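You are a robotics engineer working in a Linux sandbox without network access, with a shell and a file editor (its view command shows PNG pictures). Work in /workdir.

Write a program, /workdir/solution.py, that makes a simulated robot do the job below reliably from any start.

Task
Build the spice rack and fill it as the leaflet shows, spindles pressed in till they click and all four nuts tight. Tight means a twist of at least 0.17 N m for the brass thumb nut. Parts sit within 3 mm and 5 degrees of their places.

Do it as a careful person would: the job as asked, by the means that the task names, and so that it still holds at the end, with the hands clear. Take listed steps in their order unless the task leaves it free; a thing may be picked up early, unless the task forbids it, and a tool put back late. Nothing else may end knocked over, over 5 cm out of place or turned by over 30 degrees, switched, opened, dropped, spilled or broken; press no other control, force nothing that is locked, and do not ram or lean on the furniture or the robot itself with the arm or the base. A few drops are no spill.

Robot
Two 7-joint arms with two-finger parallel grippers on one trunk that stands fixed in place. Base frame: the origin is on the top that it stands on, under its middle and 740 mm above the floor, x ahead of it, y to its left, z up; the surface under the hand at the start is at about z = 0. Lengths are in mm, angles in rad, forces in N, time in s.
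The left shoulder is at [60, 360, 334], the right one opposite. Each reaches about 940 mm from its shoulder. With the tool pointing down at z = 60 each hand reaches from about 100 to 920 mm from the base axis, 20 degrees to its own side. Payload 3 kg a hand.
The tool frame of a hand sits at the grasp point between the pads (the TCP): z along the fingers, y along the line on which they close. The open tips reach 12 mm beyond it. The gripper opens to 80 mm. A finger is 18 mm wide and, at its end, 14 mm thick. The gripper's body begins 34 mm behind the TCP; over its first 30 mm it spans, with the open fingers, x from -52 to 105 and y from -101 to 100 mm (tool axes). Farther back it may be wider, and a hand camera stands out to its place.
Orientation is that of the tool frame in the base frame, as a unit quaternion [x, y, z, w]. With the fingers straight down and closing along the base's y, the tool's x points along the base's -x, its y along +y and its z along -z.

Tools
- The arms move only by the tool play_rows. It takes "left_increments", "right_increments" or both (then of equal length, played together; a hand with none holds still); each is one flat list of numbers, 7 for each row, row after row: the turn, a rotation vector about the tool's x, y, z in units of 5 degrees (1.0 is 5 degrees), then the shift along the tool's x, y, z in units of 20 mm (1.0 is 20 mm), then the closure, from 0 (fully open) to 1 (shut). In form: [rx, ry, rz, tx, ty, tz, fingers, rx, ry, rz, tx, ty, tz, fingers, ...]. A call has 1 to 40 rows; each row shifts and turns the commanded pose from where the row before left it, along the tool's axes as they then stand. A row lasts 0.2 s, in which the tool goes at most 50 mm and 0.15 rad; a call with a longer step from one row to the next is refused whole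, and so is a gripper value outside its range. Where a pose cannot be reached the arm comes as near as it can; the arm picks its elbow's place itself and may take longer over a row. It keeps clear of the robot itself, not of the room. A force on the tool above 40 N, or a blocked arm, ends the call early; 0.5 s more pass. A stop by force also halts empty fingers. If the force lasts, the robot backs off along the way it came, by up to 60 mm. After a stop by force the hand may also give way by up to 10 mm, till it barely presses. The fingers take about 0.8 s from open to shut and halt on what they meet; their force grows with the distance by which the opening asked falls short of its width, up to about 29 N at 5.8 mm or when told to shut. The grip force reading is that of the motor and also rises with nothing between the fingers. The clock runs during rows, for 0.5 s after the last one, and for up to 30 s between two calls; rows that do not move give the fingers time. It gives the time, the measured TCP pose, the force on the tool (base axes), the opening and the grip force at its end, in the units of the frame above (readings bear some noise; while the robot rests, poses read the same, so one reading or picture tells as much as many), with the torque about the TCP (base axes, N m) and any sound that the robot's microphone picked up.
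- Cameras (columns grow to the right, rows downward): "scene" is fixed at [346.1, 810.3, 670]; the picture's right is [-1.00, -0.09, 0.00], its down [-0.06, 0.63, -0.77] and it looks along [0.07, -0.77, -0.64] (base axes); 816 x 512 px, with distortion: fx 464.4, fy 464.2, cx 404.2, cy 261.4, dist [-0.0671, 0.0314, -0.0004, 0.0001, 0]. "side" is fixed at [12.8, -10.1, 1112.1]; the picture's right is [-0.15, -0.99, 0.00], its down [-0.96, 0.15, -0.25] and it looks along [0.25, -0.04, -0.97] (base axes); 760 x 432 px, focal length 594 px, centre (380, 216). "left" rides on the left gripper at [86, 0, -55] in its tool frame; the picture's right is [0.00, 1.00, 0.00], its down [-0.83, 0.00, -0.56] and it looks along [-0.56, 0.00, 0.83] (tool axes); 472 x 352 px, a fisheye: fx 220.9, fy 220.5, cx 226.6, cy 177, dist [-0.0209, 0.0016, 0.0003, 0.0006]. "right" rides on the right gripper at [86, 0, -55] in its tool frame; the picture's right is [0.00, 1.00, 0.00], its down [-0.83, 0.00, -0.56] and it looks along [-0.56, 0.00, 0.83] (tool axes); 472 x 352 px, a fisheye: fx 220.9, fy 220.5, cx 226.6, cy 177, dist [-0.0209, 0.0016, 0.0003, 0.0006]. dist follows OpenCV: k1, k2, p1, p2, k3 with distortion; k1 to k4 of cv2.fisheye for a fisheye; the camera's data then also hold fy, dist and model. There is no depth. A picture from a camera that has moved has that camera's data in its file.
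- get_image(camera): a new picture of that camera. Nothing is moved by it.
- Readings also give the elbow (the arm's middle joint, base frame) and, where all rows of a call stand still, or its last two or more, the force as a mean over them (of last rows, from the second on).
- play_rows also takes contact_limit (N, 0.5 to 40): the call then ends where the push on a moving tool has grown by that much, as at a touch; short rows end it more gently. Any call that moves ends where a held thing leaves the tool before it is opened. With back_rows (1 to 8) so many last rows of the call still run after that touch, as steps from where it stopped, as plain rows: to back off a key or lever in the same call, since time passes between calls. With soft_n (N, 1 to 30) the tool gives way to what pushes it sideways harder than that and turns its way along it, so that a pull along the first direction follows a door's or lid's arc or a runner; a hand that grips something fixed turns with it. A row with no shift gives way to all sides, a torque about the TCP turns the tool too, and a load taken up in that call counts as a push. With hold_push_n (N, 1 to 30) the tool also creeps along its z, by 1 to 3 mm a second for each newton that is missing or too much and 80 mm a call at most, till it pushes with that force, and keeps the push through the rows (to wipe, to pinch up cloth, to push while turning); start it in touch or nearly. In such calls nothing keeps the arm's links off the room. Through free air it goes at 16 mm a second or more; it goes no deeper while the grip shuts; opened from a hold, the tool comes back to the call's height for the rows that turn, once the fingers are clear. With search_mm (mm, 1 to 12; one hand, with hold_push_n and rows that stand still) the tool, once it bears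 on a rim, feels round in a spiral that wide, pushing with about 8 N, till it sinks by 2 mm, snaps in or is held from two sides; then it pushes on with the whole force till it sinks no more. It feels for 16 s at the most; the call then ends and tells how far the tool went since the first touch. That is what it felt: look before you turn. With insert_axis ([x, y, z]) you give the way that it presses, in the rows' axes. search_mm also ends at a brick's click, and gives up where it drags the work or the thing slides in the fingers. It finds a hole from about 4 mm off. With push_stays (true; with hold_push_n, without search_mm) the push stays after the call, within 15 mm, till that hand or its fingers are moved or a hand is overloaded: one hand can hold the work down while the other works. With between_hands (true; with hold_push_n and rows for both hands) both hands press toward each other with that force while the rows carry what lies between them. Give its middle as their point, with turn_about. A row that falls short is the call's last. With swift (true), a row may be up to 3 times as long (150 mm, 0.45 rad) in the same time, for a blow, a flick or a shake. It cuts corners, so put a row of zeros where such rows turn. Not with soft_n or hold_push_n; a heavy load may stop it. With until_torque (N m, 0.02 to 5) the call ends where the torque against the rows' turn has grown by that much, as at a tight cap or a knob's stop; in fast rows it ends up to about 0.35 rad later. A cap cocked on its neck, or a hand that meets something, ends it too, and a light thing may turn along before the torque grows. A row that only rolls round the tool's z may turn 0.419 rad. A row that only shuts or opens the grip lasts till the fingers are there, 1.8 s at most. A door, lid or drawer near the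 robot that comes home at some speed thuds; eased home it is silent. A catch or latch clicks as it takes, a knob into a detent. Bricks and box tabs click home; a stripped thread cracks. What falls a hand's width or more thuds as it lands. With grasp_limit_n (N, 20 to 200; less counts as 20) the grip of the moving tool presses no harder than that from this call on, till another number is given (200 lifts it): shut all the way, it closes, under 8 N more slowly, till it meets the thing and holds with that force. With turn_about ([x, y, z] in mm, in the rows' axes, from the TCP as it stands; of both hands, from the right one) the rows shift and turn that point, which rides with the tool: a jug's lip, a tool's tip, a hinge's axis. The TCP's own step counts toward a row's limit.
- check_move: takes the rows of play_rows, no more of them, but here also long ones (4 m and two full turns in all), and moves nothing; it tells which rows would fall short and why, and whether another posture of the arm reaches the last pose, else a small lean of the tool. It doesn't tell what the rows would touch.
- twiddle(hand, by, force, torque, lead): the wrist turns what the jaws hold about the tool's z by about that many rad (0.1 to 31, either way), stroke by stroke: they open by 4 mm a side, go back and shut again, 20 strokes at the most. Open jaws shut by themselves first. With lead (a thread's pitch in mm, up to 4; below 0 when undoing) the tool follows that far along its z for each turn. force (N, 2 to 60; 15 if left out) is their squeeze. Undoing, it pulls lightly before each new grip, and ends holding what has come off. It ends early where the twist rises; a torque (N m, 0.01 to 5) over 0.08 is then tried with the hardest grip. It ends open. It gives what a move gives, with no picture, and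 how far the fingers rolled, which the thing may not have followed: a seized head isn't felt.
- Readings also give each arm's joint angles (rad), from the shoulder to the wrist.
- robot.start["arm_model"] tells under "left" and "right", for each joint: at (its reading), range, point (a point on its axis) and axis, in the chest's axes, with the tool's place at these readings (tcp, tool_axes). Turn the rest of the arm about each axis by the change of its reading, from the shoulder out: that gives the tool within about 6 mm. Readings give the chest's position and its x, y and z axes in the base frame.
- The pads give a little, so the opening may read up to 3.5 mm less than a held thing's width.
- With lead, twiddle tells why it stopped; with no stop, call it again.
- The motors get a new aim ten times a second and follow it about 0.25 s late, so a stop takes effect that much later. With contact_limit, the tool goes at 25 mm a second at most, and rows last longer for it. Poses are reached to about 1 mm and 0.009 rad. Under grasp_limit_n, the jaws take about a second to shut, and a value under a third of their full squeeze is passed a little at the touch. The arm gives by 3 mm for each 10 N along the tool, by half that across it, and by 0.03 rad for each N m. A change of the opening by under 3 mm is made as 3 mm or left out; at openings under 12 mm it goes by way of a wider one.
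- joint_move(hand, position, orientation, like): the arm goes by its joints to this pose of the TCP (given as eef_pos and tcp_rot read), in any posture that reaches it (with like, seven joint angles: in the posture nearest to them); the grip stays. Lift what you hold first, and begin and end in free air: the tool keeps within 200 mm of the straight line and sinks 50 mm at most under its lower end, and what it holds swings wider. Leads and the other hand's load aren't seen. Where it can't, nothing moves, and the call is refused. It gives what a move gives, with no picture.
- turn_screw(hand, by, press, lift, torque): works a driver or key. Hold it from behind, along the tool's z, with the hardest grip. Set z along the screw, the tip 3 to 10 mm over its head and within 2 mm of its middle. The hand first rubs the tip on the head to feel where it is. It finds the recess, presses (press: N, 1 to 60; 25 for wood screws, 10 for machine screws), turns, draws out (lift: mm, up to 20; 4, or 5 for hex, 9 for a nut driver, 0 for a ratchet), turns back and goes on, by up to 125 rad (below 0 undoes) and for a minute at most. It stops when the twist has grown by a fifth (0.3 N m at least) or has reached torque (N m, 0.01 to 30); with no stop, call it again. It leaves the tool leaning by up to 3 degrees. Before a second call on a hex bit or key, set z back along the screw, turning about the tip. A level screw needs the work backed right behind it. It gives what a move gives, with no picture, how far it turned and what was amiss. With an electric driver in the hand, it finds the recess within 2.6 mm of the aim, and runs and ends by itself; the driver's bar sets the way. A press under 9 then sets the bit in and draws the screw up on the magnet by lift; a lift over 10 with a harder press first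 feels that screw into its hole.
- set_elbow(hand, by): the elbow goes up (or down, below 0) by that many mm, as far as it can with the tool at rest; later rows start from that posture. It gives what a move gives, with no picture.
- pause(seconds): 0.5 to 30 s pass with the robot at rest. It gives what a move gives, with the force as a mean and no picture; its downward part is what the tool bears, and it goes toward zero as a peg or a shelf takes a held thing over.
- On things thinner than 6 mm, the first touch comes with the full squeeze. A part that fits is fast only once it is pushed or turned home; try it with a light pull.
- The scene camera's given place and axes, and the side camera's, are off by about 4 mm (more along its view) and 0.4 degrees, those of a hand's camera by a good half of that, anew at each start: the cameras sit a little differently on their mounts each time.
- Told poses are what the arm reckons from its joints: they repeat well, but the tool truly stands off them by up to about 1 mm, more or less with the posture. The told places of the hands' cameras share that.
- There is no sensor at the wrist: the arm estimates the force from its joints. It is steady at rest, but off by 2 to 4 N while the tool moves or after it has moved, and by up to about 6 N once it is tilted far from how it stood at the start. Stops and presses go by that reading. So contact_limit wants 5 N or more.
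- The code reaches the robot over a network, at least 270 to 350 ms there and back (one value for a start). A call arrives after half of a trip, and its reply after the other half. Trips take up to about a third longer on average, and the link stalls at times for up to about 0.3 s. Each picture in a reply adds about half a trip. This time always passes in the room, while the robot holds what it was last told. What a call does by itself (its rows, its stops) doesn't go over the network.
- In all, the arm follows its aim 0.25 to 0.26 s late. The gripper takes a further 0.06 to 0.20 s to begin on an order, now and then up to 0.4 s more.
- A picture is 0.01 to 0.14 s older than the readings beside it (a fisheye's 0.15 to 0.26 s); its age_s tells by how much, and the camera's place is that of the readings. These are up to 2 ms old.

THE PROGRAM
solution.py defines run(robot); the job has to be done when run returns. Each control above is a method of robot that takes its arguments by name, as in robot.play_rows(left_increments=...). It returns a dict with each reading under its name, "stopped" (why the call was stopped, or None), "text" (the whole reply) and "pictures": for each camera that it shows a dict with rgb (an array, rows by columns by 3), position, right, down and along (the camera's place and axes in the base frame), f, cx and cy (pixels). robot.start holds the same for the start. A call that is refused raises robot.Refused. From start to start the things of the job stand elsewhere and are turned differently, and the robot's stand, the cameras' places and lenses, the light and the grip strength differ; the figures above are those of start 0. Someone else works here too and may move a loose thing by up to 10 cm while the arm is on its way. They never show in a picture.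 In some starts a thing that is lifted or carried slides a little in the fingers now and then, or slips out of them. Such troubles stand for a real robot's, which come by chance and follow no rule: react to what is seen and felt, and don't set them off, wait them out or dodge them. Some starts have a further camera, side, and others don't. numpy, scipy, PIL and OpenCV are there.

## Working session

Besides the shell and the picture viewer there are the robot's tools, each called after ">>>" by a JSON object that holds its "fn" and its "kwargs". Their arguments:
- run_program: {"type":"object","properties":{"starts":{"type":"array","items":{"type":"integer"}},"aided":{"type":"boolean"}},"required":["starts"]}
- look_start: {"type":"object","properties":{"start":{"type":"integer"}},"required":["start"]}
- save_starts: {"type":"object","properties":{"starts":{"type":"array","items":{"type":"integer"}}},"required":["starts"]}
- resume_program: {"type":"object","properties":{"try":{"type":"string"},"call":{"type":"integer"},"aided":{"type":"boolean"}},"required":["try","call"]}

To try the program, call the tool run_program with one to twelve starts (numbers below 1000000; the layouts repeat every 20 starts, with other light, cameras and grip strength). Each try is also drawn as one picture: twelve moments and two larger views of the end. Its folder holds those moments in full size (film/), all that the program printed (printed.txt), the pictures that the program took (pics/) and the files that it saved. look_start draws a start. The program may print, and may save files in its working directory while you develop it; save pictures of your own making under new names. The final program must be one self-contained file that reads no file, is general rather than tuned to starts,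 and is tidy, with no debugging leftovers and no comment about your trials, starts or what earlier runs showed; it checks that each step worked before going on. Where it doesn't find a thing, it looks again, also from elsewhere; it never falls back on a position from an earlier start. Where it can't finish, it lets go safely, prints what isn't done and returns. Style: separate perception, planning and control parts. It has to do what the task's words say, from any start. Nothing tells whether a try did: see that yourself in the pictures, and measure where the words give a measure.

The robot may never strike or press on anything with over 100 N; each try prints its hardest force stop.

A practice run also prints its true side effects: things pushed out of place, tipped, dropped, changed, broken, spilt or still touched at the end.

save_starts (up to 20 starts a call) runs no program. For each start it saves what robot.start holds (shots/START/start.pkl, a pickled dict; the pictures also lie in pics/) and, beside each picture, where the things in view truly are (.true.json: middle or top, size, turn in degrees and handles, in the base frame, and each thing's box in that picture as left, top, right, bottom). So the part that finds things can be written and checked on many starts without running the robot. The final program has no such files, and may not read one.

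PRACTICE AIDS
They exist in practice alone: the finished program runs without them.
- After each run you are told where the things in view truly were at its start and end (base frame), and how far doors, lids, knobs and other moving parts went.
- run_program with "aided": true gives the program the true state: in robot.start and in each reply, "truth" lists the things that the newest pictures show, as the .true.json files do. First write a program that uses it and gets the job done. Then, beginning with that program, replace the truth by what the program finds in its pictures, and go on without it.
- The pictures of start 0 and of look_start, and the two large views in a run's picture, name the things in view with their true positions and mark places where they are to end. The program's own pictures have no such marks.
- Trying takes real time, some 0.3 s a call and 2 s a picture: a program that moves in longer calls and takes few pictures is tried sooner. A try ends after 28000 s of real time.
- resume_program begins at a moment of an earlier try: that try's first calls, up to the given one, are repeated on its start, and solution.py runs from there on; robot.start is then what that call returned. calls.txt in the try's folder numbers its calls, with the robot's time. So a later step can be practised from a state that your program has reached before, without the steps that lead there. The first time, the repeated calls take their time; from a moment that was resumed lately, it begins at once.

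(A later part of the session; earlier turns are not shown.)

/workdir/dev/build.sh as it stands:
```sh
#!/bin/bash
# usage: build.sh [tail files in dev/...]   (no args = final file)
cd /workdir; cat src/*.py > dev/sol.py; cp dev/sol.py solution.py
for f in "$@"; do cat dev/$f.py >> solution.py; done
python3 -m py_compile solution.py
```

```bash
cd /workdir; sed -n 1,387p src/c2_search.py
```

```text
# ======================================================================================================
# Perception: searching the table
# ======================================================================================================

CELL = 4.0
WHOLE_TABLE = ((-90, 690), (-780, 780))


class Search:
    """Maps of where some views show things standing on the table, with what is known already left out.

    A spot lies under a thing only if the whole column over it has the thing's colour, so that even a
    single view gives a footprint.
    """

    def __init__(self, views, fixed, area=WHOLE_TABLE):
        self.views = views
        self.grid = np.stack(np.meshgrid(*(np.arange(*span, CELL) for span in area)), -1)
        self.sight = {view: view.sight(view.hand(4.0) + fixed, view.limbs) for view in views}
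        self.unexplained = {view: np.ones_like(self.sight[view], bool) for view in views}
        self.rays, self.images = {}, {}

    def leave_out(self, solids):
        for view in self.views:
            sight = view.sight(solids)
            self.sight[view] = np.minimum(self.sight[view], sight)
            self.unexplained[view] &= sight == FAR

    def _slice(self, view, z, colour):
        """For the grid at a height: whether the view can tell, the colour's likeness and the table's."""
        if (view, z) not in self.rays:
            points = np.dstack([self.grid, np.full(self.grid.shape[:2], z)])
            pixels = np.clip(np.round(view.pixels(points)), 0, view.lens.size - 1)
            self.rays[view, z] = ((pixels[..., 1] * view.lens.size[0] + pixels[..., 0]).astype(np.int32),
                                  np.linalg.norm(points - view.eye, axis=-1).astype(np.int16))
        for name in (colour, 'table'):
            if (view, name) not in self.images:
                self.images[view, name] = view.likeness(name)
        pixels, distances = self.rays[view, z]
        seen = self.sight[view].take(pixels) > distances
        if colour == 'warm':
            seen &= self.unexplained[view].take(pixels)
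        return seen, self.images[view, colour].take(pixels), seen * self.images[view, 'table'].take(pixels)

    def footprints(self, colour, low, high):
        """Near 1 where the colour fills the heights from low to high, near -1 on bare table."""
        heights = sorted({round(z) for z in np.linspace(low, high, 2 + int((high - low) / 25))})
        total, weight = 0.0, 0.03
        for view in self.views:
            seen, like, bare = zip(*(self._slice(view, z, colour) for z in heights))
            seen, like, bare = np.min(seen, 0), np.min(like, 0), np.max(bare, 0)
            nearness = np.float32(300) / self.rays[view, heights[0]][1]
            nearness *= nearness * nearness
            total = total + nearness * (seen * like - bare)
            weight = weight + nearness * np.maximum(seen, bare)
        return (total / weight).astype(np.float32)

    def peaks(self, scores, count, spacing):
        """The indices of the highest scores that lie at least the spacing apart."""
        scores, found = scores.copy(), []
        for _ in range(count):
            found.append(np.unravel_index(scores.argmax(), scores.shape))
            scores[np.linalg.norm(self.grid - self.grid[found[-1]], axis=-1) < spacing] = -np.inf
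        return found

    def candidates(self, shape, count, widest_yaw, before=None):
        """The likeliest poses of a shape on the table, each with a score up to 1; last comes the pose that it had before."""
        bulk = [solid for solid in shape if solid.extent[0] * solid.extent[1] > 70] or shape[:1]
        solids = [solid for solid in bulk if solid.colour]
        spans = [s.frame[2, 3] + (s.half[0] * np.array([0.2, 0.6]) if s.is_round and not is_upright(s.frame)
                                  else (s.extent[2] - 2) * np.array([-1, 1])) for s in solids]
        maps = [self.footprints(solid.colour, *span) for solid, span in zip(solids, spans)]
        ground = self.footprints(solids[0].colour, 2, np.max(spans))
        reach = max(np.linalg.norm(solid.frame[:2, 3]) + np.linalg.norm(solid.extent[:2]) for solid in bulk)
        steps = CELL * np.arange(-int(reach / CELL) - 5, int(reach / CELL) + 6)
        spots = np.stack([*np.meshgrid(steps, steps), np.zeros((len(steps),) * 2)], -1)
        turns = 0 if all(s.is_round and is_upright(s.frame) for s in solids) else int(widest_yaw * (reach + 13) / 7)
        yaws = (0 if before is None else yaw_of(before)) + np.arange(-turns, max(turns, 1)) * widest_yaw / max(turns, 1)

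        def mean_over(area, values):
            return cv2.filter2D(values, -1, (area / area.sum()).astype(np.float32), borderType=cv2.BORDER_CONSTANT)

        scores = []
        for yaw in yaws:
            turned = carry(turn(z=-yaw), spots)
            distances = {solid: solid.distance(turned + (0, 0, solid.frame[2, 3])) for solid in bulk}
            cores = [distances[solid] < -min(4, 0.4 * solid.extent[:2].min()) for solid in solids]
            inside = np.average([mean_over(*pair) for pair in zip(cores, maps)], 0, [core.sum() ** 0.5 for core in cores])
            around = -mean_over(np.abs(np.min(list(distances.values()), 0) - 8) < 5, ground)
            scores.append(np.minimum(inside, (inside + 2 * around) / 3))
        best, which = np.max(scores, 0), np.argmax(scores, 0)
        offers = [(best[i], on_table(*self.grid[i], yaws[which[i]])) for i in self.peaks(best, count, 20)]
        if before is not None:
            offers.append((scores[turns].flat[np.linalg.norm(self.grid - before[:2, 3], axis=-1).argmin()], before))
        return offers

    def _jar_pattern(self, colour, frames):
        """How plainly the views show a lying jar at each of the frames: its lid's colour, and its label's dark edges."""
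        angles = np.linspace(-1.2, 1.2, 5)
        normals = np.column_stack([-np.cos(angles), np.sin(angles), 0 * angles])
        lid_edge_label = np.array([(79.5, 88.5), (25.5, 53.5), (31, 48)])
        rings = 22 * normals + np.multiply.outer(lid_edge_label, (0, 0, 1))[:, :, None]
        points = np.einsum('fij,kraj->kfrai', frames[:, :3, :3], rings) + frames[:, None, None, :3, 3]
        normals = (normals @ frames[:, :3, :3].transpose(0, 2, 1))[:, None]
        total, weight = np.zeros((2, len(frames), 2)), 0.3
        for view in self.views:
            if view.shows(points[0, 0, 0, 2], -30):
                ranges, pixels = np.linalg.norm(view.eye - points, axis=-1), view.pixels(points)
                seen = (sample(self.sight[view], pixels) > ranges) & (((view.eye - points) * normals).sum(-1) > 0.2 * ranges)
                seen = np.array([seen[0], seen[1] & seen[2]]) * (300 / ranges[:2]) ** 3
                edge, label = sample(view.relative()[..., 2].copy(), pixels[1:])
                total += (seen * [sample(view.likeness(colour), pixels[0]), label - edge]).sum(-1)
                weight = weight + seen.sum(-1)
        return (0.7, 0.8) @ (total / weight).mean(-1)

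    def lying_jars(self, colour, count):
        """The likeliest footings of a jar that lies, each with a score up to about 1."""
        lids, offers = cv2.blur(self.footprints(colour, 26, 35), (3, 3)), []
        for peak in self.peaks(lids, count, 30):
            lid = on_table(*self.grid[peak])
            for step, yaws in ((4, np.arange(-24, 24) * np.pi / 24), (1.5, np.arange(-4, 5) * 0.025)):
                near = np.array([lid @ on_table(x * step, y * step, yaw) for x in range(-3, 4) for y in range(-3, 4) for yaw in yaws])
                scores = self._jar_pattern(colour, near @ shift(-38) @ STANCES[f'{colour} jar'][ON_END])
                lid = near[scores.argmax()]
            offers.append((scores.max(), lid @ shift(-38)))
        return sorted(offers, key=lambda offer: -offer[0])

    def diagram(self):
        """A score, the leaflet's pose, and the colours of its row of jar lids from left to right."""
        height, pitch = DIAGRAM_DISCS[0, 2], DIAGRAM_DISCS[1, 0] - DIAGRAM_DISCS[0, 0]
        maps = {colour: cv2.GaussianBlur(self.footprints(colour, height, height), (0, 0), 1.2) for colour in COLOURS}
        best = (-np.inf, None, None)
        for red, green in itertools.product(*(self.peaks(maps[colour], 8, 25) for colour in ('red', 'green'))):
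            for order in itertools.permutations(COLOURS):
                step = (self.grid[green] - self.grid[red]) / (order.index('green') - order.index('red'))
                row = self.grid[red] + np.outer(np.arange(4) - order.index('red'), step)
                facing = step[0] * row[0, 1] > step[1] * row[0, 0]
                if facing and abs(np.linalg.norm(step) - pitch) < 7:
                    cells = (row - self.grid[0, 0]) / CELL
                    score = np.mean([sample(maps[colour], cell[None, None])[0, 0] for colour, cell in zip(order, cells)])
                    if score > best[0]:
                        middle = on_table(*row.mean(0), np.arctan2(step[1], step[0]))
                        best = (score, middle @ shift(*-DIAGRAM_DISCS.mean(0)[:2]), order)
        return best


def darkness(views, frame, spots, plain_spots, others):
    """By how much some spots of a part look darker than others that pair with them, as a logarithm."""
    total, weight = 0.0, 1e-30
    points = carry(frame, [spots, plain_spots])
    for view in views:
        ranges = np.linalg.norm(points[0] - view.eye, axis=-1)
        weights = view.sees(points, others).all(0) * ((view.eye[2] - points[0, :, 2]) / ranges ** 2) ** 4
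        values = np.log(sample(view.relative()[..., 0].copy(), view.pixels(points)) + 0.05)
        total, weight = total + weights @ (values[1] - values[0]), weight + weights.sum()
    return total / weight


def explained_area(views, solids, others):
    """How many pixels show wood or brass where a thing's solids would show it, less those that do not."""
    total, middle = 0.0, np.mean([solid.frame[:3, 3] for solid in solids], 0)
    for view in views:
        reach = int(90 * view.lens.focal[0] / np.linalg.norm(middle - view.eye))
        pixels = np.round(view.pixels(middle)) + np.mgrid[-reach:reach, -reach:reach].reshape(2, -1).T
        rays = view.lens.rays(pixels) @ view.frame[:3, :3].T
        kept = np.isfinite(nearest_hit(view.eye, rays, solids)) & view.shows(view.eye + rays)
        kept[kept] = np.isinf(nearest_hit(view.eye, rays[kept], others + view.hand()))
        columns, rows = pixels[kept].astype(int).T
        total += (2 * view.likeness('warm')[rows, columns] - 1).sum()
    return total


def bare_share(views, solid, others):
    """The share of a solid's top in whose place the views show bare table."""
    spans = np.maximum(solid.half[:2] * (0.7 if solid.is_round else 1) - 4, 0)
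    grid = np.meshgrid(*(np.linspace(-span, span, int(span / 6) + 2) for span in spans), solid.half[2] - 3)
    points = carry(solid.frame, np.stack(grid, -1).reshape(-1, 3))
    total, weight = 0.0, 0.2
    for view in views:
        seen = view.sees(points, others) * np.minimum(250 / np.linalg.norm(points - view.eye, axis=1), 1) ** 3
        if seen.any():
            total += (seen * sample(view.likeness('table'), view.pixels(points)[None])[0]).mean()
            weight += seen.mean()
    return total / weight


def loose_spindle(views, support, others):
    """A score and the pose on a support at which the views most plainly show a spindle, standing or lying.

    Wood on wood shows as a band that is lighter or warmer than both of its flanks. A band that recurs at
    the pitch of the pockets counts as the support's own.
    """
    slab, pitch = support.shape[0], 20
    step = (POCKET_X[1] - POCKET_X[0]) / pitch
    spots = np.stack(np.meshgrid(*(np.arange(-half, half, step) for half in slab.half[:2]), slab.half[2]), -1) + slab.frame[:3, 3]
    frames = [np.eye(4)] + [turn(z=yaw) @ STANCES['spindle'][ON_END] for yaw in np.arange(24) * np.pi / 24]
    total, weight = np.zeros((2, len(frames), *spots.shape[:2]))
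    for view in views:
        red, _, blue = cv2.split(np.log(view.relative()))
        free = (view.sight(view.hand(4.0) + others, view.limbs) == FAR).astype(np.float32)
        for index, frame in enumerate(frames):
            points = carry(support.frame, spots + carry(frame, [(0, 0, z) for z in range(13, 56, 7)]))
            across, pixels = np.cross(unit(points - view.eye), (support.frame @ frame)[:3, 2]), view.pixels(points)
            band, flanks = pixels + np.multiply.outer([(-3, 3), (-9, 9)], view.pixels(points + unit(across)) - pixels)
            rise = sum(np.maximum(sample(image, band) - sample(image, flanks), 0) for image in (red, red - blue))
            share = sample(free, flanks).min(0) * np.linalg.norm(across, axis=-1)
            total[index] += (share * np.minimum(rise.min(0), 0.4)).sum(-1)
            weight[index] += share.sum(-1)
    scores = total / (weight + 5)
    beside = np.pad(scores[1:], ((0, 0), (0, 0), (pitch, pitch)))
    scores[1:] -= 0.5 * np.maximum(beside[..., :-2 * pitch], beside[..., 2 * pitch:])
    index, row, column = np.unravel_index(scores.argmax(), scores.shape)
    return scores.max(), shift(*spots[row, column, 0]) @ frames[index]


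class Bench:
    """What is believed about the things on the table, kept up to date from views."""

    def __init__(self, fixed):
        self.fixed, self.jar_order = fixed, None
        self.leaflet, self.shelf, self.holder = Thing('leaflet'), Thing('shelf'), Thing('holder')
        self.landmarks = [self.leaflet, *(Thing(f'{colour} jar') for colour in COLOURS), self.shelf]
        self.things = [*self.landmarks, self.holder, Thing('back board', shift(z=16), self.holder),
                       *(Thing('spindle', shift(x, 48, 6), self.holder) for x in (-50, 0, 50)),
                       *map(Thing, ['grooved rail', 'bored rail'] + 2 * ['end board'] + 4 * ['nut'])]

    def of(self, kind):
        return [thing for thing in self.things if thing.kind == kind]

    def missing(self):
        return [thing for thing in self.things if thing.missing]

    def loose(self):
        """The parts that stand on the table by themselves."""
        return [thing for thing in self.things if thing.support is None and not thing.missing
                and thing not in (self.leaflet, self.shelf, self.holder)]

    def solids(self, *without):
        """The solids of all things in known places, but for some things and what they support."""
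        return [solid for thing in self.things if not thing.root.missing and thing not in without
                and thing.root not in without for solid in thing.solids()]

    def outline(self, thing, frame):
        """The shape of a thing together with what it supports, and with the marks that tell it when it lies."""
        marks = [] if is_upright(frame) else STRIPES.get(thing.kind, [])
        return thing.shape + marks + [s.moved(part.place) for part in self.things if part.support is thing for s in part.shape]

    def fit(self, thing, frame, views, reaches=(8, 4, 2, 2), **options):
        freedom = STANDING_ROUND if thing.shape[0].is_round and is_upright(frame) else STANDING
        return Fit(self.outline(thing, frame), frame, views, self.fixed + self.solids(thing), freedom, reaches, **options)

    def refine(self, things, views, least_share=0.5):
        for thing in things:
            fit = self.fit(thing, thing.frame, views, (3, 2))
            if fit.share > least_share and fit.count > 15:
                thing.place = fit.frame

    def calibrate(self, views):
        """Corrects the seat of one hand's camera, and the shelf's place, from views all round the shelf."""
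        lens = views[0].lens
        fit = self.fit(self.shelf, self.shelf.frame, views, (10, 6, 3, 2, 2), calibrate=True)
        note(f'calibrated {np.round(fit.values[6:], 1)} {fit.share:.2f}', 2)
        lens.is_calibrated = fit.share > 0.5
        if lens.is_calibrated:
            self.shelf.place = fit.frame
        else:
            lens.error = np.eye(4)

    def bareness(self, thing, views):
        return bare_share(views, thing.solids()[0], self.fixed + self.solids(thing))

    def take_stock(self, views, wanted):
        """Searches the whole table for those of the wanted things that are missing, or are not in their places."""
        for thing in self.loose():
            thing.missing = thing in wanted and self.bareness(thing, views) > 0.6
        search = Search(views, self.fixed)
        search.leave_out(self.solids())
        for thing in [thing for thing in wanted if thing.missing]:
            thing.fallen = thing.place is not None and len(STANCES[thing.kind]) > 1
            if thing is self.leaflet:
                score, frame, self.jar_order = search.diagram()
                note(f'leaflet {score:.2f} {self.jar_order}', 2)
                if score > 0.45:
                    thing.place, thing.missing = self.fit(thing, frame, views).frame, False
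            else:
                self._spot(thing, search, (4, 2, 2))
            if not thing.missing:
                search.leave_out([s for part in self.things if part.root is thing for s in part.solids()])

    def _spot(self, thing, search, reaches):
        """Takes the best of the places and stances that a search offers for a thing, if it is good enough."""
        before, was, found = None, UPRIGHT, []
        if thing.place is not None:
            before, was = thing.footing, thing.stance
        least_share = 0.3 if all(view.lens.is_calibrated for view in search.views) else 0.05
        widest_yaw = np.pi if thing is self.holder and before is None else np.pi / 2
        for index in range(len(STANCES[thing.kind])) if thing.fallen else [was]:
            stance = STANCES[thing.kind][index]
            if thing.kind in JARS and index != UPRIGHT:
                offers = search.lying_jars(thing.shape[0].colour, 3)
            else:
                offers = search.candidates([s.moved(stance) for s in self.outline(thing, stance)], 3, widest_yaw, before)
            for score, frame in offers:
                if score > max(0.35, offers[0][0] - 0.15) or frame is before and score > 0:
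                    fit = self.fit(thing, frame @ stance, search.views, reaches)
                    merit = score + 0.6 * fit.share + 0.15 * (frame is before and index == was)
                    note(f'  spot {thing.kind} {index} {score:.2f} {fit.share:.2f} {np.round(fit.frame[:2, 3])}', 3)
                    if merit > 0.75 and (fit.share > least_share or fit.count < 15 or thing.kind in JARS and index != UPRIGHT):
                        found.append((merit, fit.frame))
        rivals = [frame for _, frame in found] + ([thing.place] if was != UPRIGHT else [])
        if found:
            thing.place, thing.missing = max(found, key=lambda pair: pair[0])[1], False
        if found and thing.fallen and thing.kind not in JARS:
            middle, others = thing.solids()[0].frame[:3, 3], self.fixed + self.solids(thing)
            rivals = [frame for frame in rivals if np.linalg.norm(thing.shape[0].moved(frame).frame[:3, 3] - middle) < 30]
            areas = [explained_area(search.views, [s.moved(frame) for s in thing.shape], others) for frame in rivals]
            note(f'  areas {[(Thing(thing.kind, f).stance, int(np.degrees(yaw_of(Thing(thing.kind, f).footing))), int(a)) for f, a in zip(rivals, areas)]}', 3)
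            thing.place = rivals[np.argmax(areas)]

    def spot_on_supports(self, spindle, views_of):
        """Takes the likeliest place for a missing spindle that the close views of each support offer."""
        best = 0.15
        for support, views in views_of.items():
            others = [solid for thing in self.things if not thing.root.missing for solid in thing.solids()[thing is support:]]
            score, place = loose_spindle(views, support, self.fixed + others)
            note(f'  loose on {support.kind} {score:.2f} {np.round(place[:3, 3])} {np.round(place[:3, 2], 2)}', 2)
            if score > best:
                best, spindle.place, spindle.support, spindle.missing, spindle.fallen = score, place, support, False, True

    def tell_apart(self, shelf_views, views):
        """Settles on which side of the shelf the groove lies, and which rail is the bored one."""
        side = [(x, STUD_Y, SHELF_TOP) for x in (-100, -84, -28, 28, 84, 100)]
        groove = darkness(shelf_views, self.shelf.frame, side, np.multiply(side, (1, -1, 1)), self.fixed + self.solids(self.shelf))
        if groove < 0:
            self.shelf.place = self.shelf.place @ turn(z=np.pi)
        rails = sorted(self.of('grooved rail') + self.of('bored rail'), key=lambda rail: self.holes(rail, views))
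        rails[0].kind, rails[1].kind = 'grooved rail', 'bored rail'
        note(f'groove {groove:.2f} holes {np.round([self.holes(r, views) for r in rails], 2)}', 2)

    def holes(self, rail, views):
        """How plainly a rail shows the three holes of the bored one."""
        spots = [(x, 0, 10) for x in SPINDLE_X]
        return darkness(views, rail.frame, spots, np.add(spots, (20, 0, 0)), self.fixed + self.solids(rail))

    def examine(self, thing, views):
        """Settles from close by what the look at the whole left open about a part that is to be taken."""
        if thing.kind == 'back board' and thing.support is self.holder:
            fit = Fit(thing.shape, thing.frame, views, self.fixed + self.solids(thing), (6, 0.7, 0, 0, 0, 0.5), pivot=thing.frame)
            note(f'  board {np.round(fit.values[[0, 1, 5]], 1)} {fit.share:.2f}', 3)
            thing.place = inverse(self.holder.frame) @ fit.frame
        elif thing.kind == 'nut' and thing.support is None:
            turned = self.fit(thing, thing.footing @ STANCES['nut'][UPSIDE_DOWN], views).frame
            rim = [(7, 0, 0), (0, 7, 0), (-7, 0, 0), (0, -7, 0)]
            hole = darkness(views, turned, np.multiply(rim, 0.15), rim, self.fixed + self.solids(thing))
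            note(f'  hole {hole:.2f}', 3)
            if hole > 0.5:
                thing.place, thing.fallen = turned, False
            elif thing.stance == UPSIDE_DOWN:
                thing.place = thing.footing

    def follow_up(self, views, target, point=None):
        """Finds the target anew near its place, and checks the things round a point; gives those that are gone."""
        bareness = {target: 1.0} if target else {}
        near = []
        for thing in self.things if point is not None else ():
            if thing.support is None and not thing.missing and thing not in (self.leaflet, target):
                distance = thing.solids()[0].distance(point)
                share = self.bareness(thing, views) if distance < 230 else 0
                if share > 0.25:
                    bareness[thing] = share
                elif distance < 130:
                    near.append(thing)
        for thing in bareness:
            thing.missing = True
        for thing, share in bareness.items():
            reach = 130 + np.linalg.norm(thing.solids()[0].extent[:2])
            search = Search(views, self.fixed, [(middle - reach, middle + reach) for middle in thing.place[:2, 3]])
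            search.leave_out(self.solids())
            stance = thing.stance
            self._spot(thing, search, (8, 4, 2, 2))
            thing.fallen &= thing.stance == stance
            thing.missing &= bool(share > 0.6)
        self.refine(near, views, 0.7)
        return [thing for thing in bareness if thing.missing]
```

```bash
cd /workdir; dev/build.sh devlog; rm -rf bak/src_039; cp -r src bak/src_039; cat dev/ov.sh
```

```text
#!/bin/bash
cd /workdir; grep -H "SETBACK\|GAVE\|Traceback\|LOAD MOVED\|slide by" runs/$1_start*/notes.txt | sed 's/runs.[0-9]*_start//; s/.notes.txt//; s/; the commanded.*//; s/SETBACK //; s/the \(left\|right\) arm did not get there: stopped/\1/; s/ [0-9]*s\]/]/; s/(\(left\|right\) hand): //; s/the held thing left the tool/SLIP/; s/the way down is not as planned/replan/' | cut -c1-110 | awk -F: '{k=$1; $1=""; a[k]=a[k] $0 ";"} END{for(k in a) print k, a[k]}' | sort -n
```

>>> {"fn": "run_program", "kwargs": {"starts": [156,157,158,159,160,161,162,163,164,165,166,171]}}

```text
start 156: the program ran to its end; ended at 1944 s after 658 calls; force stops 0; side effects: none; picture: runs/039_start156/film.png
truly, at the start (base frame, mm): rack shelf board middle [189.0, -192.0, 45.0], turned 163.0 degrees; end board middle [325.0, 95.0, 25.0], turned 104.0 degrees; end board middle [359.0, -327.0, 25.0], turned 76.0 degrees; bored rail middle [446.0, 154.0, 5.0], turned -2.0 degrees; grooved rail middle [280.0, 271.0, 5.0], turned -148.0 degrees; back board middle [377.0, -499.0, 46.0], turned -24.0 degrees; paprika jar middle [283.0, -600.0, 46.0], turned -57.0 degrees; turmeric jar middle [458.0, -242.0, 46.0], turned -64.0 degrees; oregano jar middle [214.0, -490.0, 46.0], turned -4.0 degrees; pepper jar middle [393.0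, -98.0, 46.0], turned 110.0 degrees; gallery spindle middle [350.0, -435.0, 40.0], turned -114.0 degrees; gallery spindle middle [396.0, -455.0, 40.0], turned -114.0 degrees; gallery spindle middle [442.0, -475.0, 40.0], turned -114.0 degrees; brass thumb nut middle [468.0, -101.0, 9.0], turned 81.0 degrees; brass thumb nut middle [276.0, -17.0, 9.0], turned 4.0 degrees; brass thumb nut middle [210.0, -67.0, 9.0], turned 175.0 degrees
truly, at the end (base frame, mm): rack shelf board middle [359.0, -104.0, 45.0], turned 86.0 degrees; end board middle [368.0, 23.0, 43.0], turned 86.0 degrees; end board middle [350.0, -231.0, 43.0], turned 86.0 degrees; bored rail middle [397.0, -107.0, 73.0], turned 86.0 degrees; grooved rail middle [321.0, -101.0, 73.0], turned -94.0 degrees; back board middle [322.0, -101.0, 42.0], turned -94.0 degrees; paprika jar middle [354.0, -188.0, 56.0], turned -1.0 degrees; turmeric jar middle [357.0, -133.0, 56.0], turned -98.0 degrees; oregano jar middle [361.0, -76.0, 56.0], turned 112.0 degrees; pepper jar middle [365.0, -20.0, 56.0], turned -104.0 degrees; gallery spindle middle [401.0, -51.0, 42.0], turned -64.0 degrees; gallery spindle middle [397.0, -107.0, 42.0], turned 157.0 degrees; gallery spindle middle [393.0, -162.0, 42.0], turned -64.0 degrees; brass thumb nut middle [406.0, 20.0, 86.0], turned -148.0 degrees; brass thumb nut middle [388.0, -233.0, 86.0], turned 60.0 degrees; brass thumb nut middle [312.0, -228.0, 86.0], turned 127.0 degrees
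The rack is built and filled.
calls 658 sim 1944 real 1626 cpu 104

start 157: the program ran to its end; ended at 2563 s after 977 calls; force stops 2, the hardest at 40 N; side effects: none; picture: runs/039_start157/film.png
truly, at the start (base frame, mm): rack shelf board middle [364.0, -205.0, 45.0], turned 19.0 degrees; end board middle [190.0, 137.0, 25.0], turned 162.0 degrees; end board middle [344.0, -344.0, 25.0], turned -79.0 degrees; bored rail middle [421.0, 97.0, 5.0], turned -176.0 degrees; grooved rail middle [415.0, 237.0, 5.0], turned -3.0 degrees; back board middle [354.0, -504.0, 46.0], turned 5.0 degrees; paprika jar middle [99.0, -182.0, 46.0], turned 18.0 degrees; turmeric jar middle [282.0, -37.0, 46.0], turned 14.0 degrees; oregano jar middle [352.0, -619.0, 46.0], turned 164.0 degrees; pepper jar middle [448.0, -374.0, 46.0], turned 28.0 degrees; gallery spindle middle [300.0, -460.0, 40.0], turned -85.0 degrees; gallery spindle middle [350.0, -456.0, 40.0], turned -85.0 degrees; gallery spindle middle [400.0, -452.0, 40.0], turned -85.0 degrees; brass thumb nut middle [157.0, -13.0, 9.0], turned 47.0 degrees; brass thumb nut middle [395.0, 331.0, 9.0], turned 135.0 degrees; brass thumb nut middle [449.0, -3.0, 9.0], turned -101.0 degrees
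truly, at the end (base frame, mm): rack shelf board middle [308.0, -81.0, 45.0], turned 89.0 degrees; end board middle [310.0, 46.0, 43.0], turned 89.0 degrees; end board middle [306.0, -208.0, 43.0], turned -91.0 degrees; bored rail middle [346.0, -82.0, 73.0], turned -91.0 degrees; grooved rail middle [270.0, -80.0, 73.0], turned 89.0 degrees; paprika jar middle [306.0, -165.0, 56.0], turned -28.0 degrees; turmeric jar middle [308.0, -109.0, 56.0], turned 73.0 degrees; oregano jar middle [309.0, -53.0, 56.0], turned -109.0 degrees; pepper jar middle [309.0, 3.0, 56.0], turned -150.0 degrees; gallery spindle middle [347.0, -26.0, 42.0], turned 107.0 degrees; brass thumb nut middle [348.0, 45.0, 86.0], turned -28.0 degrees; brass thumb nut middle [344.0, -208.0, 86.0], turned -5.0 degrees; brass thumb nut middle [268.0, -207.0, 86.0], turned -147.0 degrees; brass thumb nut middle [272.0, 47.0, 86.0], turned 137.0 degrees
The rack is built and filled.
calls 977 sim 2563 real 1924 cpu 156

start 158: the program ran to its end; ended at 2254 s after 746 calls; force stops 0; side effects: none; picture: runs/039_start158/film.png
truly, at the start (base frame, mm): rack shelf board middle [243.0, 167.0, 45.0], turned 93.0 degrees; end board middle [353.0, 388.0, 25.0], turned 142.0 degrees; end board middle [122.0, -214.0, 25.0], turned -71.0 degrees; bored rail middle [229.0, 563.0, 5.0], turned -3.0 degrees; grooved rail middle [367.0, 494.0, 5.0], turned 0.0 degrees; back board middle [297.0, -168.0, 46.0], turned -37.0 degrees; paprika jar middle [248.0, -309.0, 46.0], turned -113.0 degrees; turmeric jar middle [359.0, 240.0, 46.0], turned 12.0 degrees; oregano jar middle [349.0, 2.0, 46.0], turned 106.0 degrees; pepper jar middle [81.0, -89.0, 46.0], turned 65.0 degrees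; gallery spindle middle [286.0, -100.0, 40.0], turned -127.0 degrees; gallery spindle middle [326.0, -130.0, 40.0], turned -127.0 degrees; gallery spindle middle [366.0, -160.0, 40.0], turned -127.0 degrees; brass thumb nut middle [232.0, 629.0, 9.0], turned 95.0 degrees; brass thumb nut middle [106.0, 81.0, 9.0], turned 142.0 degrees; brass thumb nut middle [352.0, 83.0, 9.0], turned -83.0 degrees
truly, at the end (base frame, mm): rack shelf board middle [463.0, -317.0, 45.0], turned 14.0 degrees; end board middle [586.0, -285.0, 43.0], turned 14.0 degrees; end board middle [340.0, -348.0, 43.0], turned 14.0 degrees; bored rail middle [472.0, -354.0, 73.0], turned 14.0 degrees; grooved rail middle [454.0, -280.0, 73.0], turned 14.0 degrees; back board middle [453.0, -280.0, 42.0], turned 14.0 degrees; paprika jar middle [382.0, -337.0, 56.0], turned -158.0 degrees; turmeric jar middle [436.0, -324.0, 56.0], turned -27.0 degrees; oregano jar middle [490.0, -309.0, 56.0], turned 30.0 degrees; pepper jar middle [545.0, -296.0, 56.0], turned -101.0 degrees; gallery spindle middle [527.0, -340.0, 42.0], turned 178.0 degrees; gallery spindle middle [472.0, -354.0, 42.0], turned 135.0 degrees; gallery spindle middle [418.0, -368.0, 42.0], turned -133.0 degrees; brass thumb nut middle [577.0, -249.0, 86.0], turned -36.0 degrees; brass thumb nut middle [331.0, -312.0, 86.0], turned 165.0 degrees; brass thumb nut middle [349.0, -385.0, 86.0], turned 6.0 degrees
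The rack is built and filled.
calls 746 sim 2254 real 1922 cpu 156

start 159: the program ran to its end; ended at 1391 s after 434 calls; force stops 0; side effects: none; picture: runs/039_start159/film.png
truly, at the start (base frame, mm): rack shelf board middle [324.0, 129.0, 45.0], turned -88.0 degrees; end board middle [211.0, 104.0, 25.0], turned 172.0 degrees; end board middle [466.0, 70.0, 25.0], turned 122.0 degrees; bored rail middle [367.0, 443.0, 5.0], turned -173.0 degrees; grooved rail middle [383.0, 625.0, 5.0], turned 178.0 degrees; back board middle [387.0, -190.0, 46.0], turned 0.0 degrees; paprika jar middle [191.0, -145.0, 46.0], turned -81.0 degrees; turmeric jar middle [463.0, 264.0, 46.0], turned -116.0 degrees; oregano jar middle [226.0, -280.0, 46.0], turned 126.0 degrees; pepper jar middle [505.0, -10.0, 46.0], turned -66.0 degrees; gallery spindle middle [337.0, -143.0, 40.0], turned -90.0 degrees; gallery spindle middle [387.0, -142.0, 40.0], turned -90.0 degrees; gallery spindle middle [437.0, -142.0, 40.0], turned -90.0 degrees; brass thumb nut middle [341.0, 518.0, 9.0], turned -64.0 degrees; brass thumb nut middle [143.0, 431.0, 9.0], turned 129.0 degrees; brass thumb nut middle [406.0, 328.0, 9.0], turned 113.0 degrees
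truly, at the end (base frame, mm): rack shelf board middle [326.0, 130.0, 45.0], turned -89.0 degrees; end board middle [328.0, 3.0, 43.0], turned -89.0 degrees; end board middle [324.0, 257.0, 43.0], turned -89.0 degrees; bored rail middle [288.0, 129.0, 73.0], turned 91.0 degrees; grooved rail middle [364.0, 131.0, 73.0], turned 91.0 degrees; back board middle [364.0, 131.0, 42.0], turned -89.0 degrees; paprika jar middle [191.0, -145.0, 46.0], turned -81.0 degrees; turmeric jar middle [463.0, 264.0, 46.0], turned -116.0 degrees; oregano jar middle [226.0, -280.0, 46.0], turned 126.0 degrees; pepper jar middle [505.0, -10.0, 46.0], turned -66.0 degrees; gallery spindle middle [289.0, 73.0, 42.0], turned -56.0 degrees; gallery spindle middle [288.0, 129.0, 42.0], turned -74.0 degrees; gallery spindle middle [287.0, 185.0, 42.0], turned -60.0 degrees; brass thumb nut middle [362.0, 258.0, 86.0], turned -22.0 degrees; brass thumb nut middle [143.0, 431.0, 9.0], turned 129.0 degrees; brass thumb nut middle [286.0, 256.0, 86.0], turned 70.0 degrees
Stopped early: no hand gets the nut to its place.
Not done: nut, red jar, yellow jar, green jar, black jar
calls 434 sim 1391 real 1452 cpu 257

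start 160: the program ran to its end; ended at 2018 s after 672 calls; force stops 0; side effects: none; picture: runs/039_start160/film.png
truly, at the start (base frame, mm): rack shelf board middle [252.0, -32.0, 45.0], turned -9.0 degrees; end board middle [244.0, 220.0, 25.0], turned 98.0 degrees; end board middle [356.0, -181.0, 25.0], turned -16.0 degrees; bored rail middle [462.0, 412.0, 5.0], turned -168.0 degrees; grooved rail middle [365.0, 300.0, 5.0], turned 14.0 degrees; back board middle [288.0, -383.0, 46.0], turned 14.0 degrees; paprika jar middle [472.0, -438.0, 46.0], turned -28.0 degrees; turmeric jar middle [189.0, 154.0, 46.0], turned 121.0 degrees; oregano jar middle [385.0, -507.0, 46.0], turned 46.0 degrees; pepper jar middle [412.0, -283.0, 46.0], turned -167.0 degrees; gallery spindle middle [228.0, -348.0, 40.0], turned -76.0 degrees; gallery spindle middle [277.0, -336.0, 40.0], turned -76.0 degrees; gallery spindle middle [326.0, -325.0, 40.0], turned -76.0 degrees; brass thumb nut middle [365.0, 78.0, 9.0], turned 70.0 degrees; brass thumb nut middle [433.0, 57.0, 9.0], turned -80.0 degrees; brass thumb nut middle [195.0, 93.0, 9.0], turned 92.0 degrees
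truly, at the end (base frame, mm): rack shelf board middle [263.0, -28.0, 45.0], turned -102.0 degrees; end board middle [236.0, -152.0, 43.0], turned 78.0 degrees; end board middle [289.0, 96.0, 43.0], turned 78.0 degrees; bored rail middle [226.0, -20.0, 73.0], turned 78.0 degrees; grooved rail middle [300.0, -36.0, 73.0], turned 78.0 degrees; back board middle [300.0, -35.0, 42.0], turned 78.0 degrees; paprika jar middle [281.0, 54.0, 56.0], turned -70.0 degrees; turmeric jar middle [268.0, 0.0, 56.0], turned 153.0 degrees; oregano jar middle [256.0, -56.0, 56.0], turned -162.0 degrees; pepper jar middle [245.0, -110.0, 56.0], turned 121.0 degrees; gallery spindle middle [214.0, -74.0, 42.0], turned -176.0 degrees; gallery spindle middle [237.0, 35.0, 42.0], turned -72.0 degrees; gallery spindle middle [226.0, -20.0, 42.0], turned -27.0 degrees; brass thumb nut middle [252.0, 104.0, 86.0], turned 118.0 degrees; brass thumb nut middle [199.0, -144.0, 86.0], turned -135.0 degrees; brass thumb nut middle [327.0, 88.0, 86.0], turned 23.0 degrees
The rack is built and filled.
calls 672 sim 2018 real 1665 cpu 119

start 161: the program ran to its end; ended at 1790 s after 530 calls; force stops 0; side effects: none; picture: runs/039_start161/film.png
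truly, at the start (base frame, mm): rack shelf board middle [236.0, -206.0, 45.0], turned -90.0 degrees; end board middle [97.0, -175.0, 25.0], turned -1.0 degrees; end board middle [365.0, -592.0, 25.0], turned -43.0 degrees; bored rail middle [179.0, 85.0, 5.0], turned 11.0 degrees; grooved rail middle [294.0, 257.0, 5.0], turned -17.0 degrees; back board middle [257.0, -465.0, 46.0], turned 18.0 degrees; paprika jar middle [257.0, -568.0, 46.0], turned 47.0 degrees; turmeric jar middle [336.0, -113.0, 46.0], turned -57.0 degrees; oregano jar middle [-21.0, -488.0, 46.0], turned -52.0 degrees; pepper jar middle [352.0, -251.0, 46.0], turned -14.0 degrees; gallery spindle middle [194.0, -436.0, 40.0], turned -72.0 degrees; gallery spindle middle [242.0, -420.0, 40.0], turned -72.0 degrees; gallery spindle middle [289.0, -404.0, 40.0], turned -72.0 degrees; brass thumb nut middle [135.0, -96.0, 9.0], turned -52.0 degrees; brass thumb nut middle [345.0, -48.0, 9.0], turned 26.0 degrees; brass thumb nut middle [134.0, -48.0, 9.0], turned -106.0 degrees
truly, at the end (base frame, mm): rack shelf board middle [455.0, 295.0, 45.0], turned -15.0 degrees; end board middle [577.0, 263.0, 43.0], turned -15.0 degrees; end board middle [332.0, 327.0, 43.0], turned 165.0 degrees; bored rail middle [445.0, 258.0, 73.0], turned -15.0 degrees; grooved rail middle [464.0, 331.0, 73.0], turned -15.0 degrees; back board middle [464.0, 331.0, 42.0], turned 165.0 degrees; paprika jar middle [374.0, 315.0, 56.0], turned -12.0 degrees; turmeric jar middle [428.0, 302.0, 56.0], turned 4.0 degrees; oregano jar middle [482.0, 287.0, 56.0], turned -21.0 degrees; pepper jar middle [536.0, 273.0, 56.0], turned -13.0 degrees; gallery spindle middle [499.0, 244.0, 42.0], turned -164.0 degrees;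 gallery spindle middle [445.0, 258.0, 42.0], turned -104.0 degrees; gallery spindle middle [391.0, 272.0, 42.0], turned 151.0 degrees; brass thumb nut middle [587.0, 299.0, 86.0], turned -7.0 degrees; brass thumb nut middle [322.0, 290.0, 86.0], turned -52.0 degrees; brass thumb nut middle [568.0, 226.0, 86.0], turned -78.0 degrees
The rack is built and filled.
calls 530 sim 1790 real 1634 cpu 135

start 162: the program ran to its end; ended at 2206 s after 706 calls; force stops 0; side effects: none; picture: runs/039_start162/film.png
truly, at the start (base frame, mm): rack shelf board middle [186.0, 98.0, 45.0], turned -180.0 degrees; end board middle [214.0, -2.0, 25.0], turned 59.0 degrees; end board middle [173.0, -273.0, 25.0], turned 63.0 degrees; bored rail middle [409.0, 372.0, 5.0], turned 5.0 degrees; grooved rail middle [262.0, 425.0, 5.0], turned -2.0 degrees; back board middle [434.0, -198.0, 46.0], turned -3.0 degrees; paprika jar middle [321.0, -406.0, 46.0], turned 77.0 degrees; turmeric jar middle [409.0, 93.0, 46.0], turned 24.0 degrees; oregano jar middle [104.0, -123.0, 46.0], turned -143.0 degrees; pepper jar middle [379.0, -11.0, 46.0], turned 8.0 degrees; gallery spindle middle [386.0, -148.0, 40.0], turned -93.0 degrees; gallery spindle middle [436.0, -150.0, 40.0], turned -93.0 degrees; gallery spindle middle [486.0, -153.0, 40.0], turned -93.0 degrees; brass thumb nut middle [193.0, 365.0, 9.0], turned 172.0 degrees; brass thumb nut middle [347.0, 492.0, 9.0], turned 9.0 degrees; brass thumb nut middle [386.0, 315.0, 9.0], turned -89.0 degrees
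truly, at the end (base frame, mm): rack shelf board middle [329.0, 191.0, 45.0], turned -148.0 degrees; end board middle [221.0, 123.0, 43.0], turned 32.0 degrees; end board middle [436.0, 259.0, 43.0], turned -148.0 degrees; bored rail middle [309.0, 224.0, 73.0], turned -148.0 degrees; grooved rail middle [337.0, 183.0, 73.0], turned 20.0 degrees; back board middle [337.0, 180.0, 23.0], turned -149.0 degrees; paprika jar middle [240.0, -62.0, 46.0], turned -134.0 degrees; turmeric jar middle [409.0, 93.0, 46.0], turned 24.0 degrees; oregano jar middle [104.0, -123.0, 46.0], turned -143.0 degrees; pepper jar middle [379.0, -11.0, 46.0], turned 8.0 degrees; gallery spindle middle [261.0, 194.0, 42.0], turned -44.0 degrees; gallery spindle middle [309.0, 223.0, 42.0], turned -43.0 degrees; gallery spindle middle [356.0, 253.0, 42.0], turned -43.0 degrees; brass thumb nut middle [457.0, 227.0, 86.0], turned -81.0 degrees; brass thumb nut middle [241.0, 91.0, 86.0], turned -49.0 degrees; brass thumb nut middle [201.0, 156.0, 86.0], turned -168.0 degrees
Stopped early: the red jar did not go in.
Not done: red jar, yellow jar, green jar, black jar
calls 706 sim 2206 real 2280 cpu 141

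start 163: the program ran to its end; ended at 838 s after 394 calls; force stops 1, the hardest at 40 N; side effects: none; picture: runs/039_start163/film.png
truly, at the start (base frame, mm): rack shelf board middle [365.0, -299.0, 45.0], turned 172.0 degrees; end board middle [428.0, -149.0, 25.0], turned 153.0 degrees; end board middle [216.0, -172.0, 25.0], turned 70.0 degrees; bored rail middle [282.0, 204.0, 5.0], turned 1.0 degrees; grooved rail middle [335.0, 351.0, 5.0], turned 36.0 degrees; back board middle [257.0, -522.0, 46.0], turned -12.0 degrees; paprika jar middle [234.0, -676.0, 46.0], turned -51.0 degrees; turmeric jar middle [415.0, 47.0, 46.0], turned -130.0 degrees; oregano jar middle [511.0, -554.0, 46.0], turned 21.0 degrees; pepper jar middle [60.0, -222.0, 46.0], turned -139.0 degrees; gallery spindle middle [218.0, -465.0, 40.0], turned -102.0 degrees; gallery spindle middle [267.0, -475.0, 40.0], turned -102.0 degrees; gallery spindle middle [316.0, -485.0, 40.0], turned -102.0 degrees; brass thumb nut middle [445.0, -51.0, 9.0], turned 140.0 degrees; brass thumb nut middle [332.0, -39.0, 9.0], turned 120.0 degrees; brass thumb nut middle [179.0, 35.0, 9.0], turned -169.0 degrees
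truly, at the end (base frame, mm): rack shelf board middle [317.0, 29.0, 45.0], turned 98.0 degrees; end board middle [300.0, 155.0, 43.0], turned 97.0 degrees; end board middle [334.0, -97.0, 43.0], turned 98.0 degrees; bored rail middle [282.0, 204.0, 5.0], turned 1.0 degrees; grooved rail middle [306.0, 393.0, 10.0], turned 35.0 degrees; back board middle [280.0, 24.0, 42.0], turned -82.0 degrees; paprika jar middle [234.0, -676.0, 46.0], turned -51.0 degrees; turmeric jar middle [415.0, 47.0, 46.0], turned -130.0 degrees; oregano jar middle [511.0, -554.0, 46.0], turned 21.0 degrees; pepper jar middle [60.0, -222.0, 46.0], turned -139.0 degrees; gallery spindle middle [347.0, 90.0, 42.0], turned 52.0 degrees; gallery spindle middle [355.0, 34.0, 42.0], turned 53.0 degrees; gallery spindle middle [362.0, -21.0, 42.0], turned -54.0 degrees; brass thumb nut middle [445.0, -51.0, 9.0], turned 140.0 degrees; brass thumb nut middle [180.0, -61.0, 9.0], turned 98.0 degrees; brass thumb nut middle [179.0, 35.0, 9.0], turned -169.0 degrees
Stopped early: the jaws did not close on the grooved rail.
Not done: grooved rail, bored rail, nut, nut, nut, nut, red jar, yellow jar, green jar, black jar
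calls 394 sim 838 real 600 cpu 90

start 164: the program ran to its end; ended at 1622 s after 477 calls; force stops 0; side effects: none; picture: runs/039_start164/film.png
truly, at the start (base frame, mm): rack shelf board middle [304.0, -96.0, 45.0], turned -97.0 degrees; end board middle [509.0, 218.0, 25.0], turned 92.0 degrees; end board middle [485.0, 57.0, 25.0], turned 1.0 degrees; bored rail middle [385.0, 352.0, 5.0], turned 86.0 degrees; grooved rail middle [190.0, 126.0, 5.0], turned -83.0 degrees; back board middle [338.0, -347.0, 46.0], turned -14.0 degrees; paprika jar middle [404.0, -457.0, 46.0], turned 158.0 degrees; turmeric jar middle [474.0, 335.0, 46.0], turned 47.0 degrees; oregano jar middle [120.0, -505.0, 46.0], turned -172.0 degrees; pepper jar middle [143.0, -231.0, 46.0], turned -143.0 degrees; gallery spindle middle [300.0, -289.0, 40.0], turned -104.0 degrees; gallery spindle middle [349.0, -300.0, 40.0], turned -104.0 degrees; gallery spindle middle [397.0, -312.0, 40.0], turned -104.0 degrees; brass thumb nut middle [435.0, 139.0, 9.0], turned 143.0 degrees; brass thumb nut middle [329.0, 133.0, 9.0], turned 73.0 degrees; brass thumb nut middle [110.0, 164.0, 9.0], turned -152.0 degrees
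truly, at the end (base frame, mm): rack shelf board middle [309.0, -93.0, 45.0], turned -99.0 degrees; end board middle [329.0, 33.0, 43.0], turned 81.0 degrees; end board middle [289.0, -218.0, 43.0], turned -99.0 degrees; bored rail middle [272.0, -87.0, 73.0], turned 81.0 degrees; grooved rail middle [347.0, -99.0, 73.0], turned -99.0 degrees; back board middle [347.0, -98.0, 42.0], turned 81.0 degrees; paprika jar middle [322.0, -9.0, 56.0], turned -76.0 degrees; turmeric jar middle [313.0, -66.0, 56.0], turned 8.0 degrees; oregano jar middle [304.0, -121.0, 56.0], turned -166.0 degrees; pepper jar middle [296.0, -175.0, 56.0], turned -107.0 degrees; gallery spindle middle [263.0, -142.0, 42.0], turned -107.0 degrees; gallery spindle middle [272.0, -87.0, 42.0], turned -100.0 degrees; gallery spindle middle [281.0, -31.0, 42.0], turned 156.0 degrees; brass thumb nut middle [251.0, -212.0, 86.0], turned 13.0 degrees; brass thumb nut middle [292.0, 39.0, 86.0], turned 71.0 degrees; brass thumb nut middle [367.0, 27.0, 86.0], turned 162.0 degrees
The rack is built and filled.
calls 477 sim 1622 real 1481 cpu 105

start 165: the program ran to its end; ended at 1798 s after 534 calls; force stops 0; side effects: none; picture: runs/039_start165/film.png
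truly, at the start (base frame, mm): rack shelf board middle [304.0, -175.0, 45.0], turned 91.0 degrees; end board middle [219.0, 65.0, 25.0], turned -4.0 degrees; end board middle [211.0, -658.0, 25.0], turned 65.0 degrees; bored rail middle [169.0, 200.0, 5.0], turned 2.0 degrees; grooved rail middle [463.0, 222.0, 5.0], turned -10.0 degrees; back board middle [365.0, -500.0, 46.0], turned 16.0 degrees; paprika jar middle [435.0, -293.0, 46.0], turned 48.0 degrees; turmeric jar middle [454.0, 82.0, 46.0], turned -27.0 degrees; oregano jar middle [196.0, -395.0, 46.0], turned -108.0 degrees; pepper jar middle [483.0, -92.0, 46.0], turned 116.0 degrees; gallery spindle middle [304.0, -467.0, 40.0], turned -74.0 degrees; gallery spindle middle [352.0, -454.0, 40.0], turned -74.0 degrees; gallery spindle middle [400.0, -440.0, 40.0], turned -74.0 degrees; brass thumb nut middle [326.0, 96.0, 9.0], turned 74.0 degrees; brass thumb nut middle [368.0, 42.0, 9.0], turned 121.0 degrees; brass thumb nut middle [64.0, 112.0, 9.0], turned 78.0 degrees
truly, at the end (base frame, mm): rack shelf board middle [329.0, -127.0, 45.0], turned 93.0 degrees; end board middle [323.0, 0.0, 43.0], turned -87.0 degrees; end board middle [335.0, -254.0, 43.0], turned 93.0 degrees; bored rail middle [367.0, -125.0, 73.0], turned 93.0 degrees; grooved rail middle [291.0, -129.0, 73.0], turned 93.0 degrees; back board middle [291.0, -128.0, 42.0], turned 93.0 degrees; paprika jar middle [332.0, -211.0, 56.0], turned 36.0 degrees; turmeric jar middle [330.0, -155.0, 56.0], turned -129.0 degrees; oregano jar middle [327.0, -99.0, 56.0], turned 179.0 degrees; pepper jar middle [325.0, -42.0, 56.0], turned -167.0 degrees; gallery spindle middle [364.0, -69.0, 42.0], turned 124.0 degrees; gallery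 spindle middle [367.0, -125.0, 42.0], turned -54.0 degrees; gallery spindle middle [370.0, -181.0, 42.0], turned -25.0 degrees; brass thumb nut middle [297.0, -255.0, 86.0], turned 86.0 degrees; brass thumb nut middle [361.0, 2.0, 86.0], turned 99.0 degrees; brass thumb nut middle [373.0, -252.0, 86.0], turned -103.0 degrees
The rack is built and filled.
calls 534 sim 1798 real 1622 cpu 129

start 166: the program ran to its end; ended at 1817 s after 558 calls; force stops 0; side effects: none; picture: runs/039_start166/film.png
truly, at the start (base frame, mm): rack shelf board middle [351.0, 148.0, 45.0], turned 98.0 degrees; end board middle [202.0, 270.0, 25.0], turned 106.0 degrees; end board middle [112.0, 62.0, 25.0], turned -44.0 degrees; bored rail middle [305.0, 568.0, 5.0], turned 4.0 degrees; grooved rail middle [95.0, 490.0, 5.0], turned 178.0 degrees; back board middle [406.0, -135.0, 46.0], turned 22.0 degrees; paprika jar middle [156.0, -236.0, 46.0], turned -146.0 degrees; turmeric jar middle [440.0, 426.0, 46.0], turned 176.0 degrees; oregano jar middle [479.0, -257.0, 46.0], turned -76.0 degrees; pepper jar middle [70.0, -135.0, 46.0], turned -69.0 degrees; gallery spindle middle [342.0, -109.0, 40.0], turned -68.0 degrees; gallery spindle middle [389.0, -91.0, 40.0], turned -68.0 degrees; gallery spindle middle [435.0, -72.0, 40.0], turned -68.0 degrees; brass thumb nut middle [160.0, 416.0, 9.0], turned 154.0 degrees; brass thumb nut middle [136.0, 546.0, 9.0], turned -29.0 degrees; brass thumb nut middle [452.0, 236.0, 9.0], turned -140.0 degrees
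truly, at the end (base frame, mm): rack shelf board middle [364.0, 148.0, 45.0], turned 103.0 degrees; end board middle [335.0, 272.0, 43.0], turned 103.0 degrees; end board middle [393.0, 25.0, 43.0], turned -77.0 degrees; bored rail middle [401.0, 157.0, 73.0], turned -77.0 degrees; grooved rail middle [327.0, 140.0, 73.0], turned 103.0 degrees; back board middle [327.0, 139.0, 42.0], turned -77.0 degrees; paprika jar middle [383.0, 66.0, 56.0], turned 137.0 degrees; turmeric jar middle [371.0, 121.0, 56.0], turned 159.0 degrees; oregano jar middle [357.0, 176.0, 56.0], turned -3.0 degrees; pepper jar middle [345.0, 230.0, 56.0], turned -56.0 degrees; gallery spindle middle [388.0, 211.0, 42.0], turned -62.0 degrees; gallery spindle middle [401.0, 157.0, 42.0], turned -48.0 degrees; gallery spindle middle [413.0, 102.0, 42.0], turned -47.0 degrees; brass thumb nut middle [373.0, 281.0, 86.0], turned -29.0 degrees; brass thumb nut middle [429.0, 33.0, 86.0], turned -131.0 degrees; brass thumb nut middle [299.0, 264.0, 86.0], turned -155.0 degrees
The rack is built and filled.
calls 558 sim 1816 real 1582 cpu 135

start 171: the program ran to its end; ended at 1955 s after 594 calls; force stops 0; side effects: none; picture: runs/039_start171/film.png
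truly, at the start (base frame, mm): rack shelf board middle [187.0, 107.0, 45.0], turned -6.0 degrees; end board middle [226.0, 303.0, 25.0], turned 103.0 degrees; end board middle [374.0, -78.0, 25.0], turned 112.0 degrees; bored rail middle [476.0, 397.0, 5.0], turned 3.0 degrees; grooved rail middle [345.0, 503.0, 5.0], turned -23.0 degrees; back board middle [358.0, -224.0, 46.0], turned -12.0 degrees; paprika jar middle [221.0, -19.0, 46.0], turned 47.0 degrees; turmeric jar middle [327.0, 298.0, 46.0], turned -154.0 degrees; oregano jar middle [193.0, -337.0, 46.0], turned -147.0 degrees; pepper jar middle [197.0, -218.0, 46.0], turned -155.0 degrees; gallery spindle middle [319.0, -167.0, 40.0], turned -102.0 degrees; gallery spindle middle [368.0, -177.0, 40.0], turned -102.0 degrees; gallery spindle middle [417.0, -187.0, 40.0], turned -102.0 degrees; brass thumb nut middle [194.0, 364.0, 9.0], turned -47.0 degrees; brass thumb nut middle [523.0, 456.0, 9.0], turned -61.0 degrees; brass thumb nut middle [281.0, 377.0, 9.0], turned 173.0 degrees
truly, at the end (base frame, mm): rack shelf board middle [288.0, 69.0, 45.0], turned -70.0 degrees; end board middle [243.0, 189.0, 43.0], turned -70.0 degrees; end board middle [332.0, -49.0, 43.0], turned 110.0 degrees; bored rail middle [252.0, 56.0, 73.0], turned -70.0 degrees; grooved rail middle [323.0, 83.0, 73.0], turned -70.0 degrees; back board middle [323.0, 83.0, 42.0], turned -70.0 degrees; paprika jar middle [258.0, 149.0, 56.0], turned 22.0 degrees; turmeric jar middle [277.0, 96.0, 56.0], turned -149.0 degrees; oregano jar middle [297.0, 43.0, 56.0], turned -157.0 degrees; pepper jar middle [316.0, -9.0, 56.0], turned -104.0 degrees; gallery spindle middle [272.0, 4.0, 42.0], turned -85.0 degrees; gallery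 spindle middle [252.0, 56.0, 42.0], turned -145.0 degrees; gallery spindle middle [233.0, 109.0, 42.0], turned -70.0 degrees; brass thumb nut middle [368.0, -36.0, 86.0], turned -7.0 degrees; brass thumb nut middle [208.0, 175.0, 86.0], turned 72.0 degrees; brass thumb nut middle [279.0, 202.0, 86.0], turned 28.0 degrees
The rack is built and filled.
calls 594 sim 1955 real 1743 cpu 222
```

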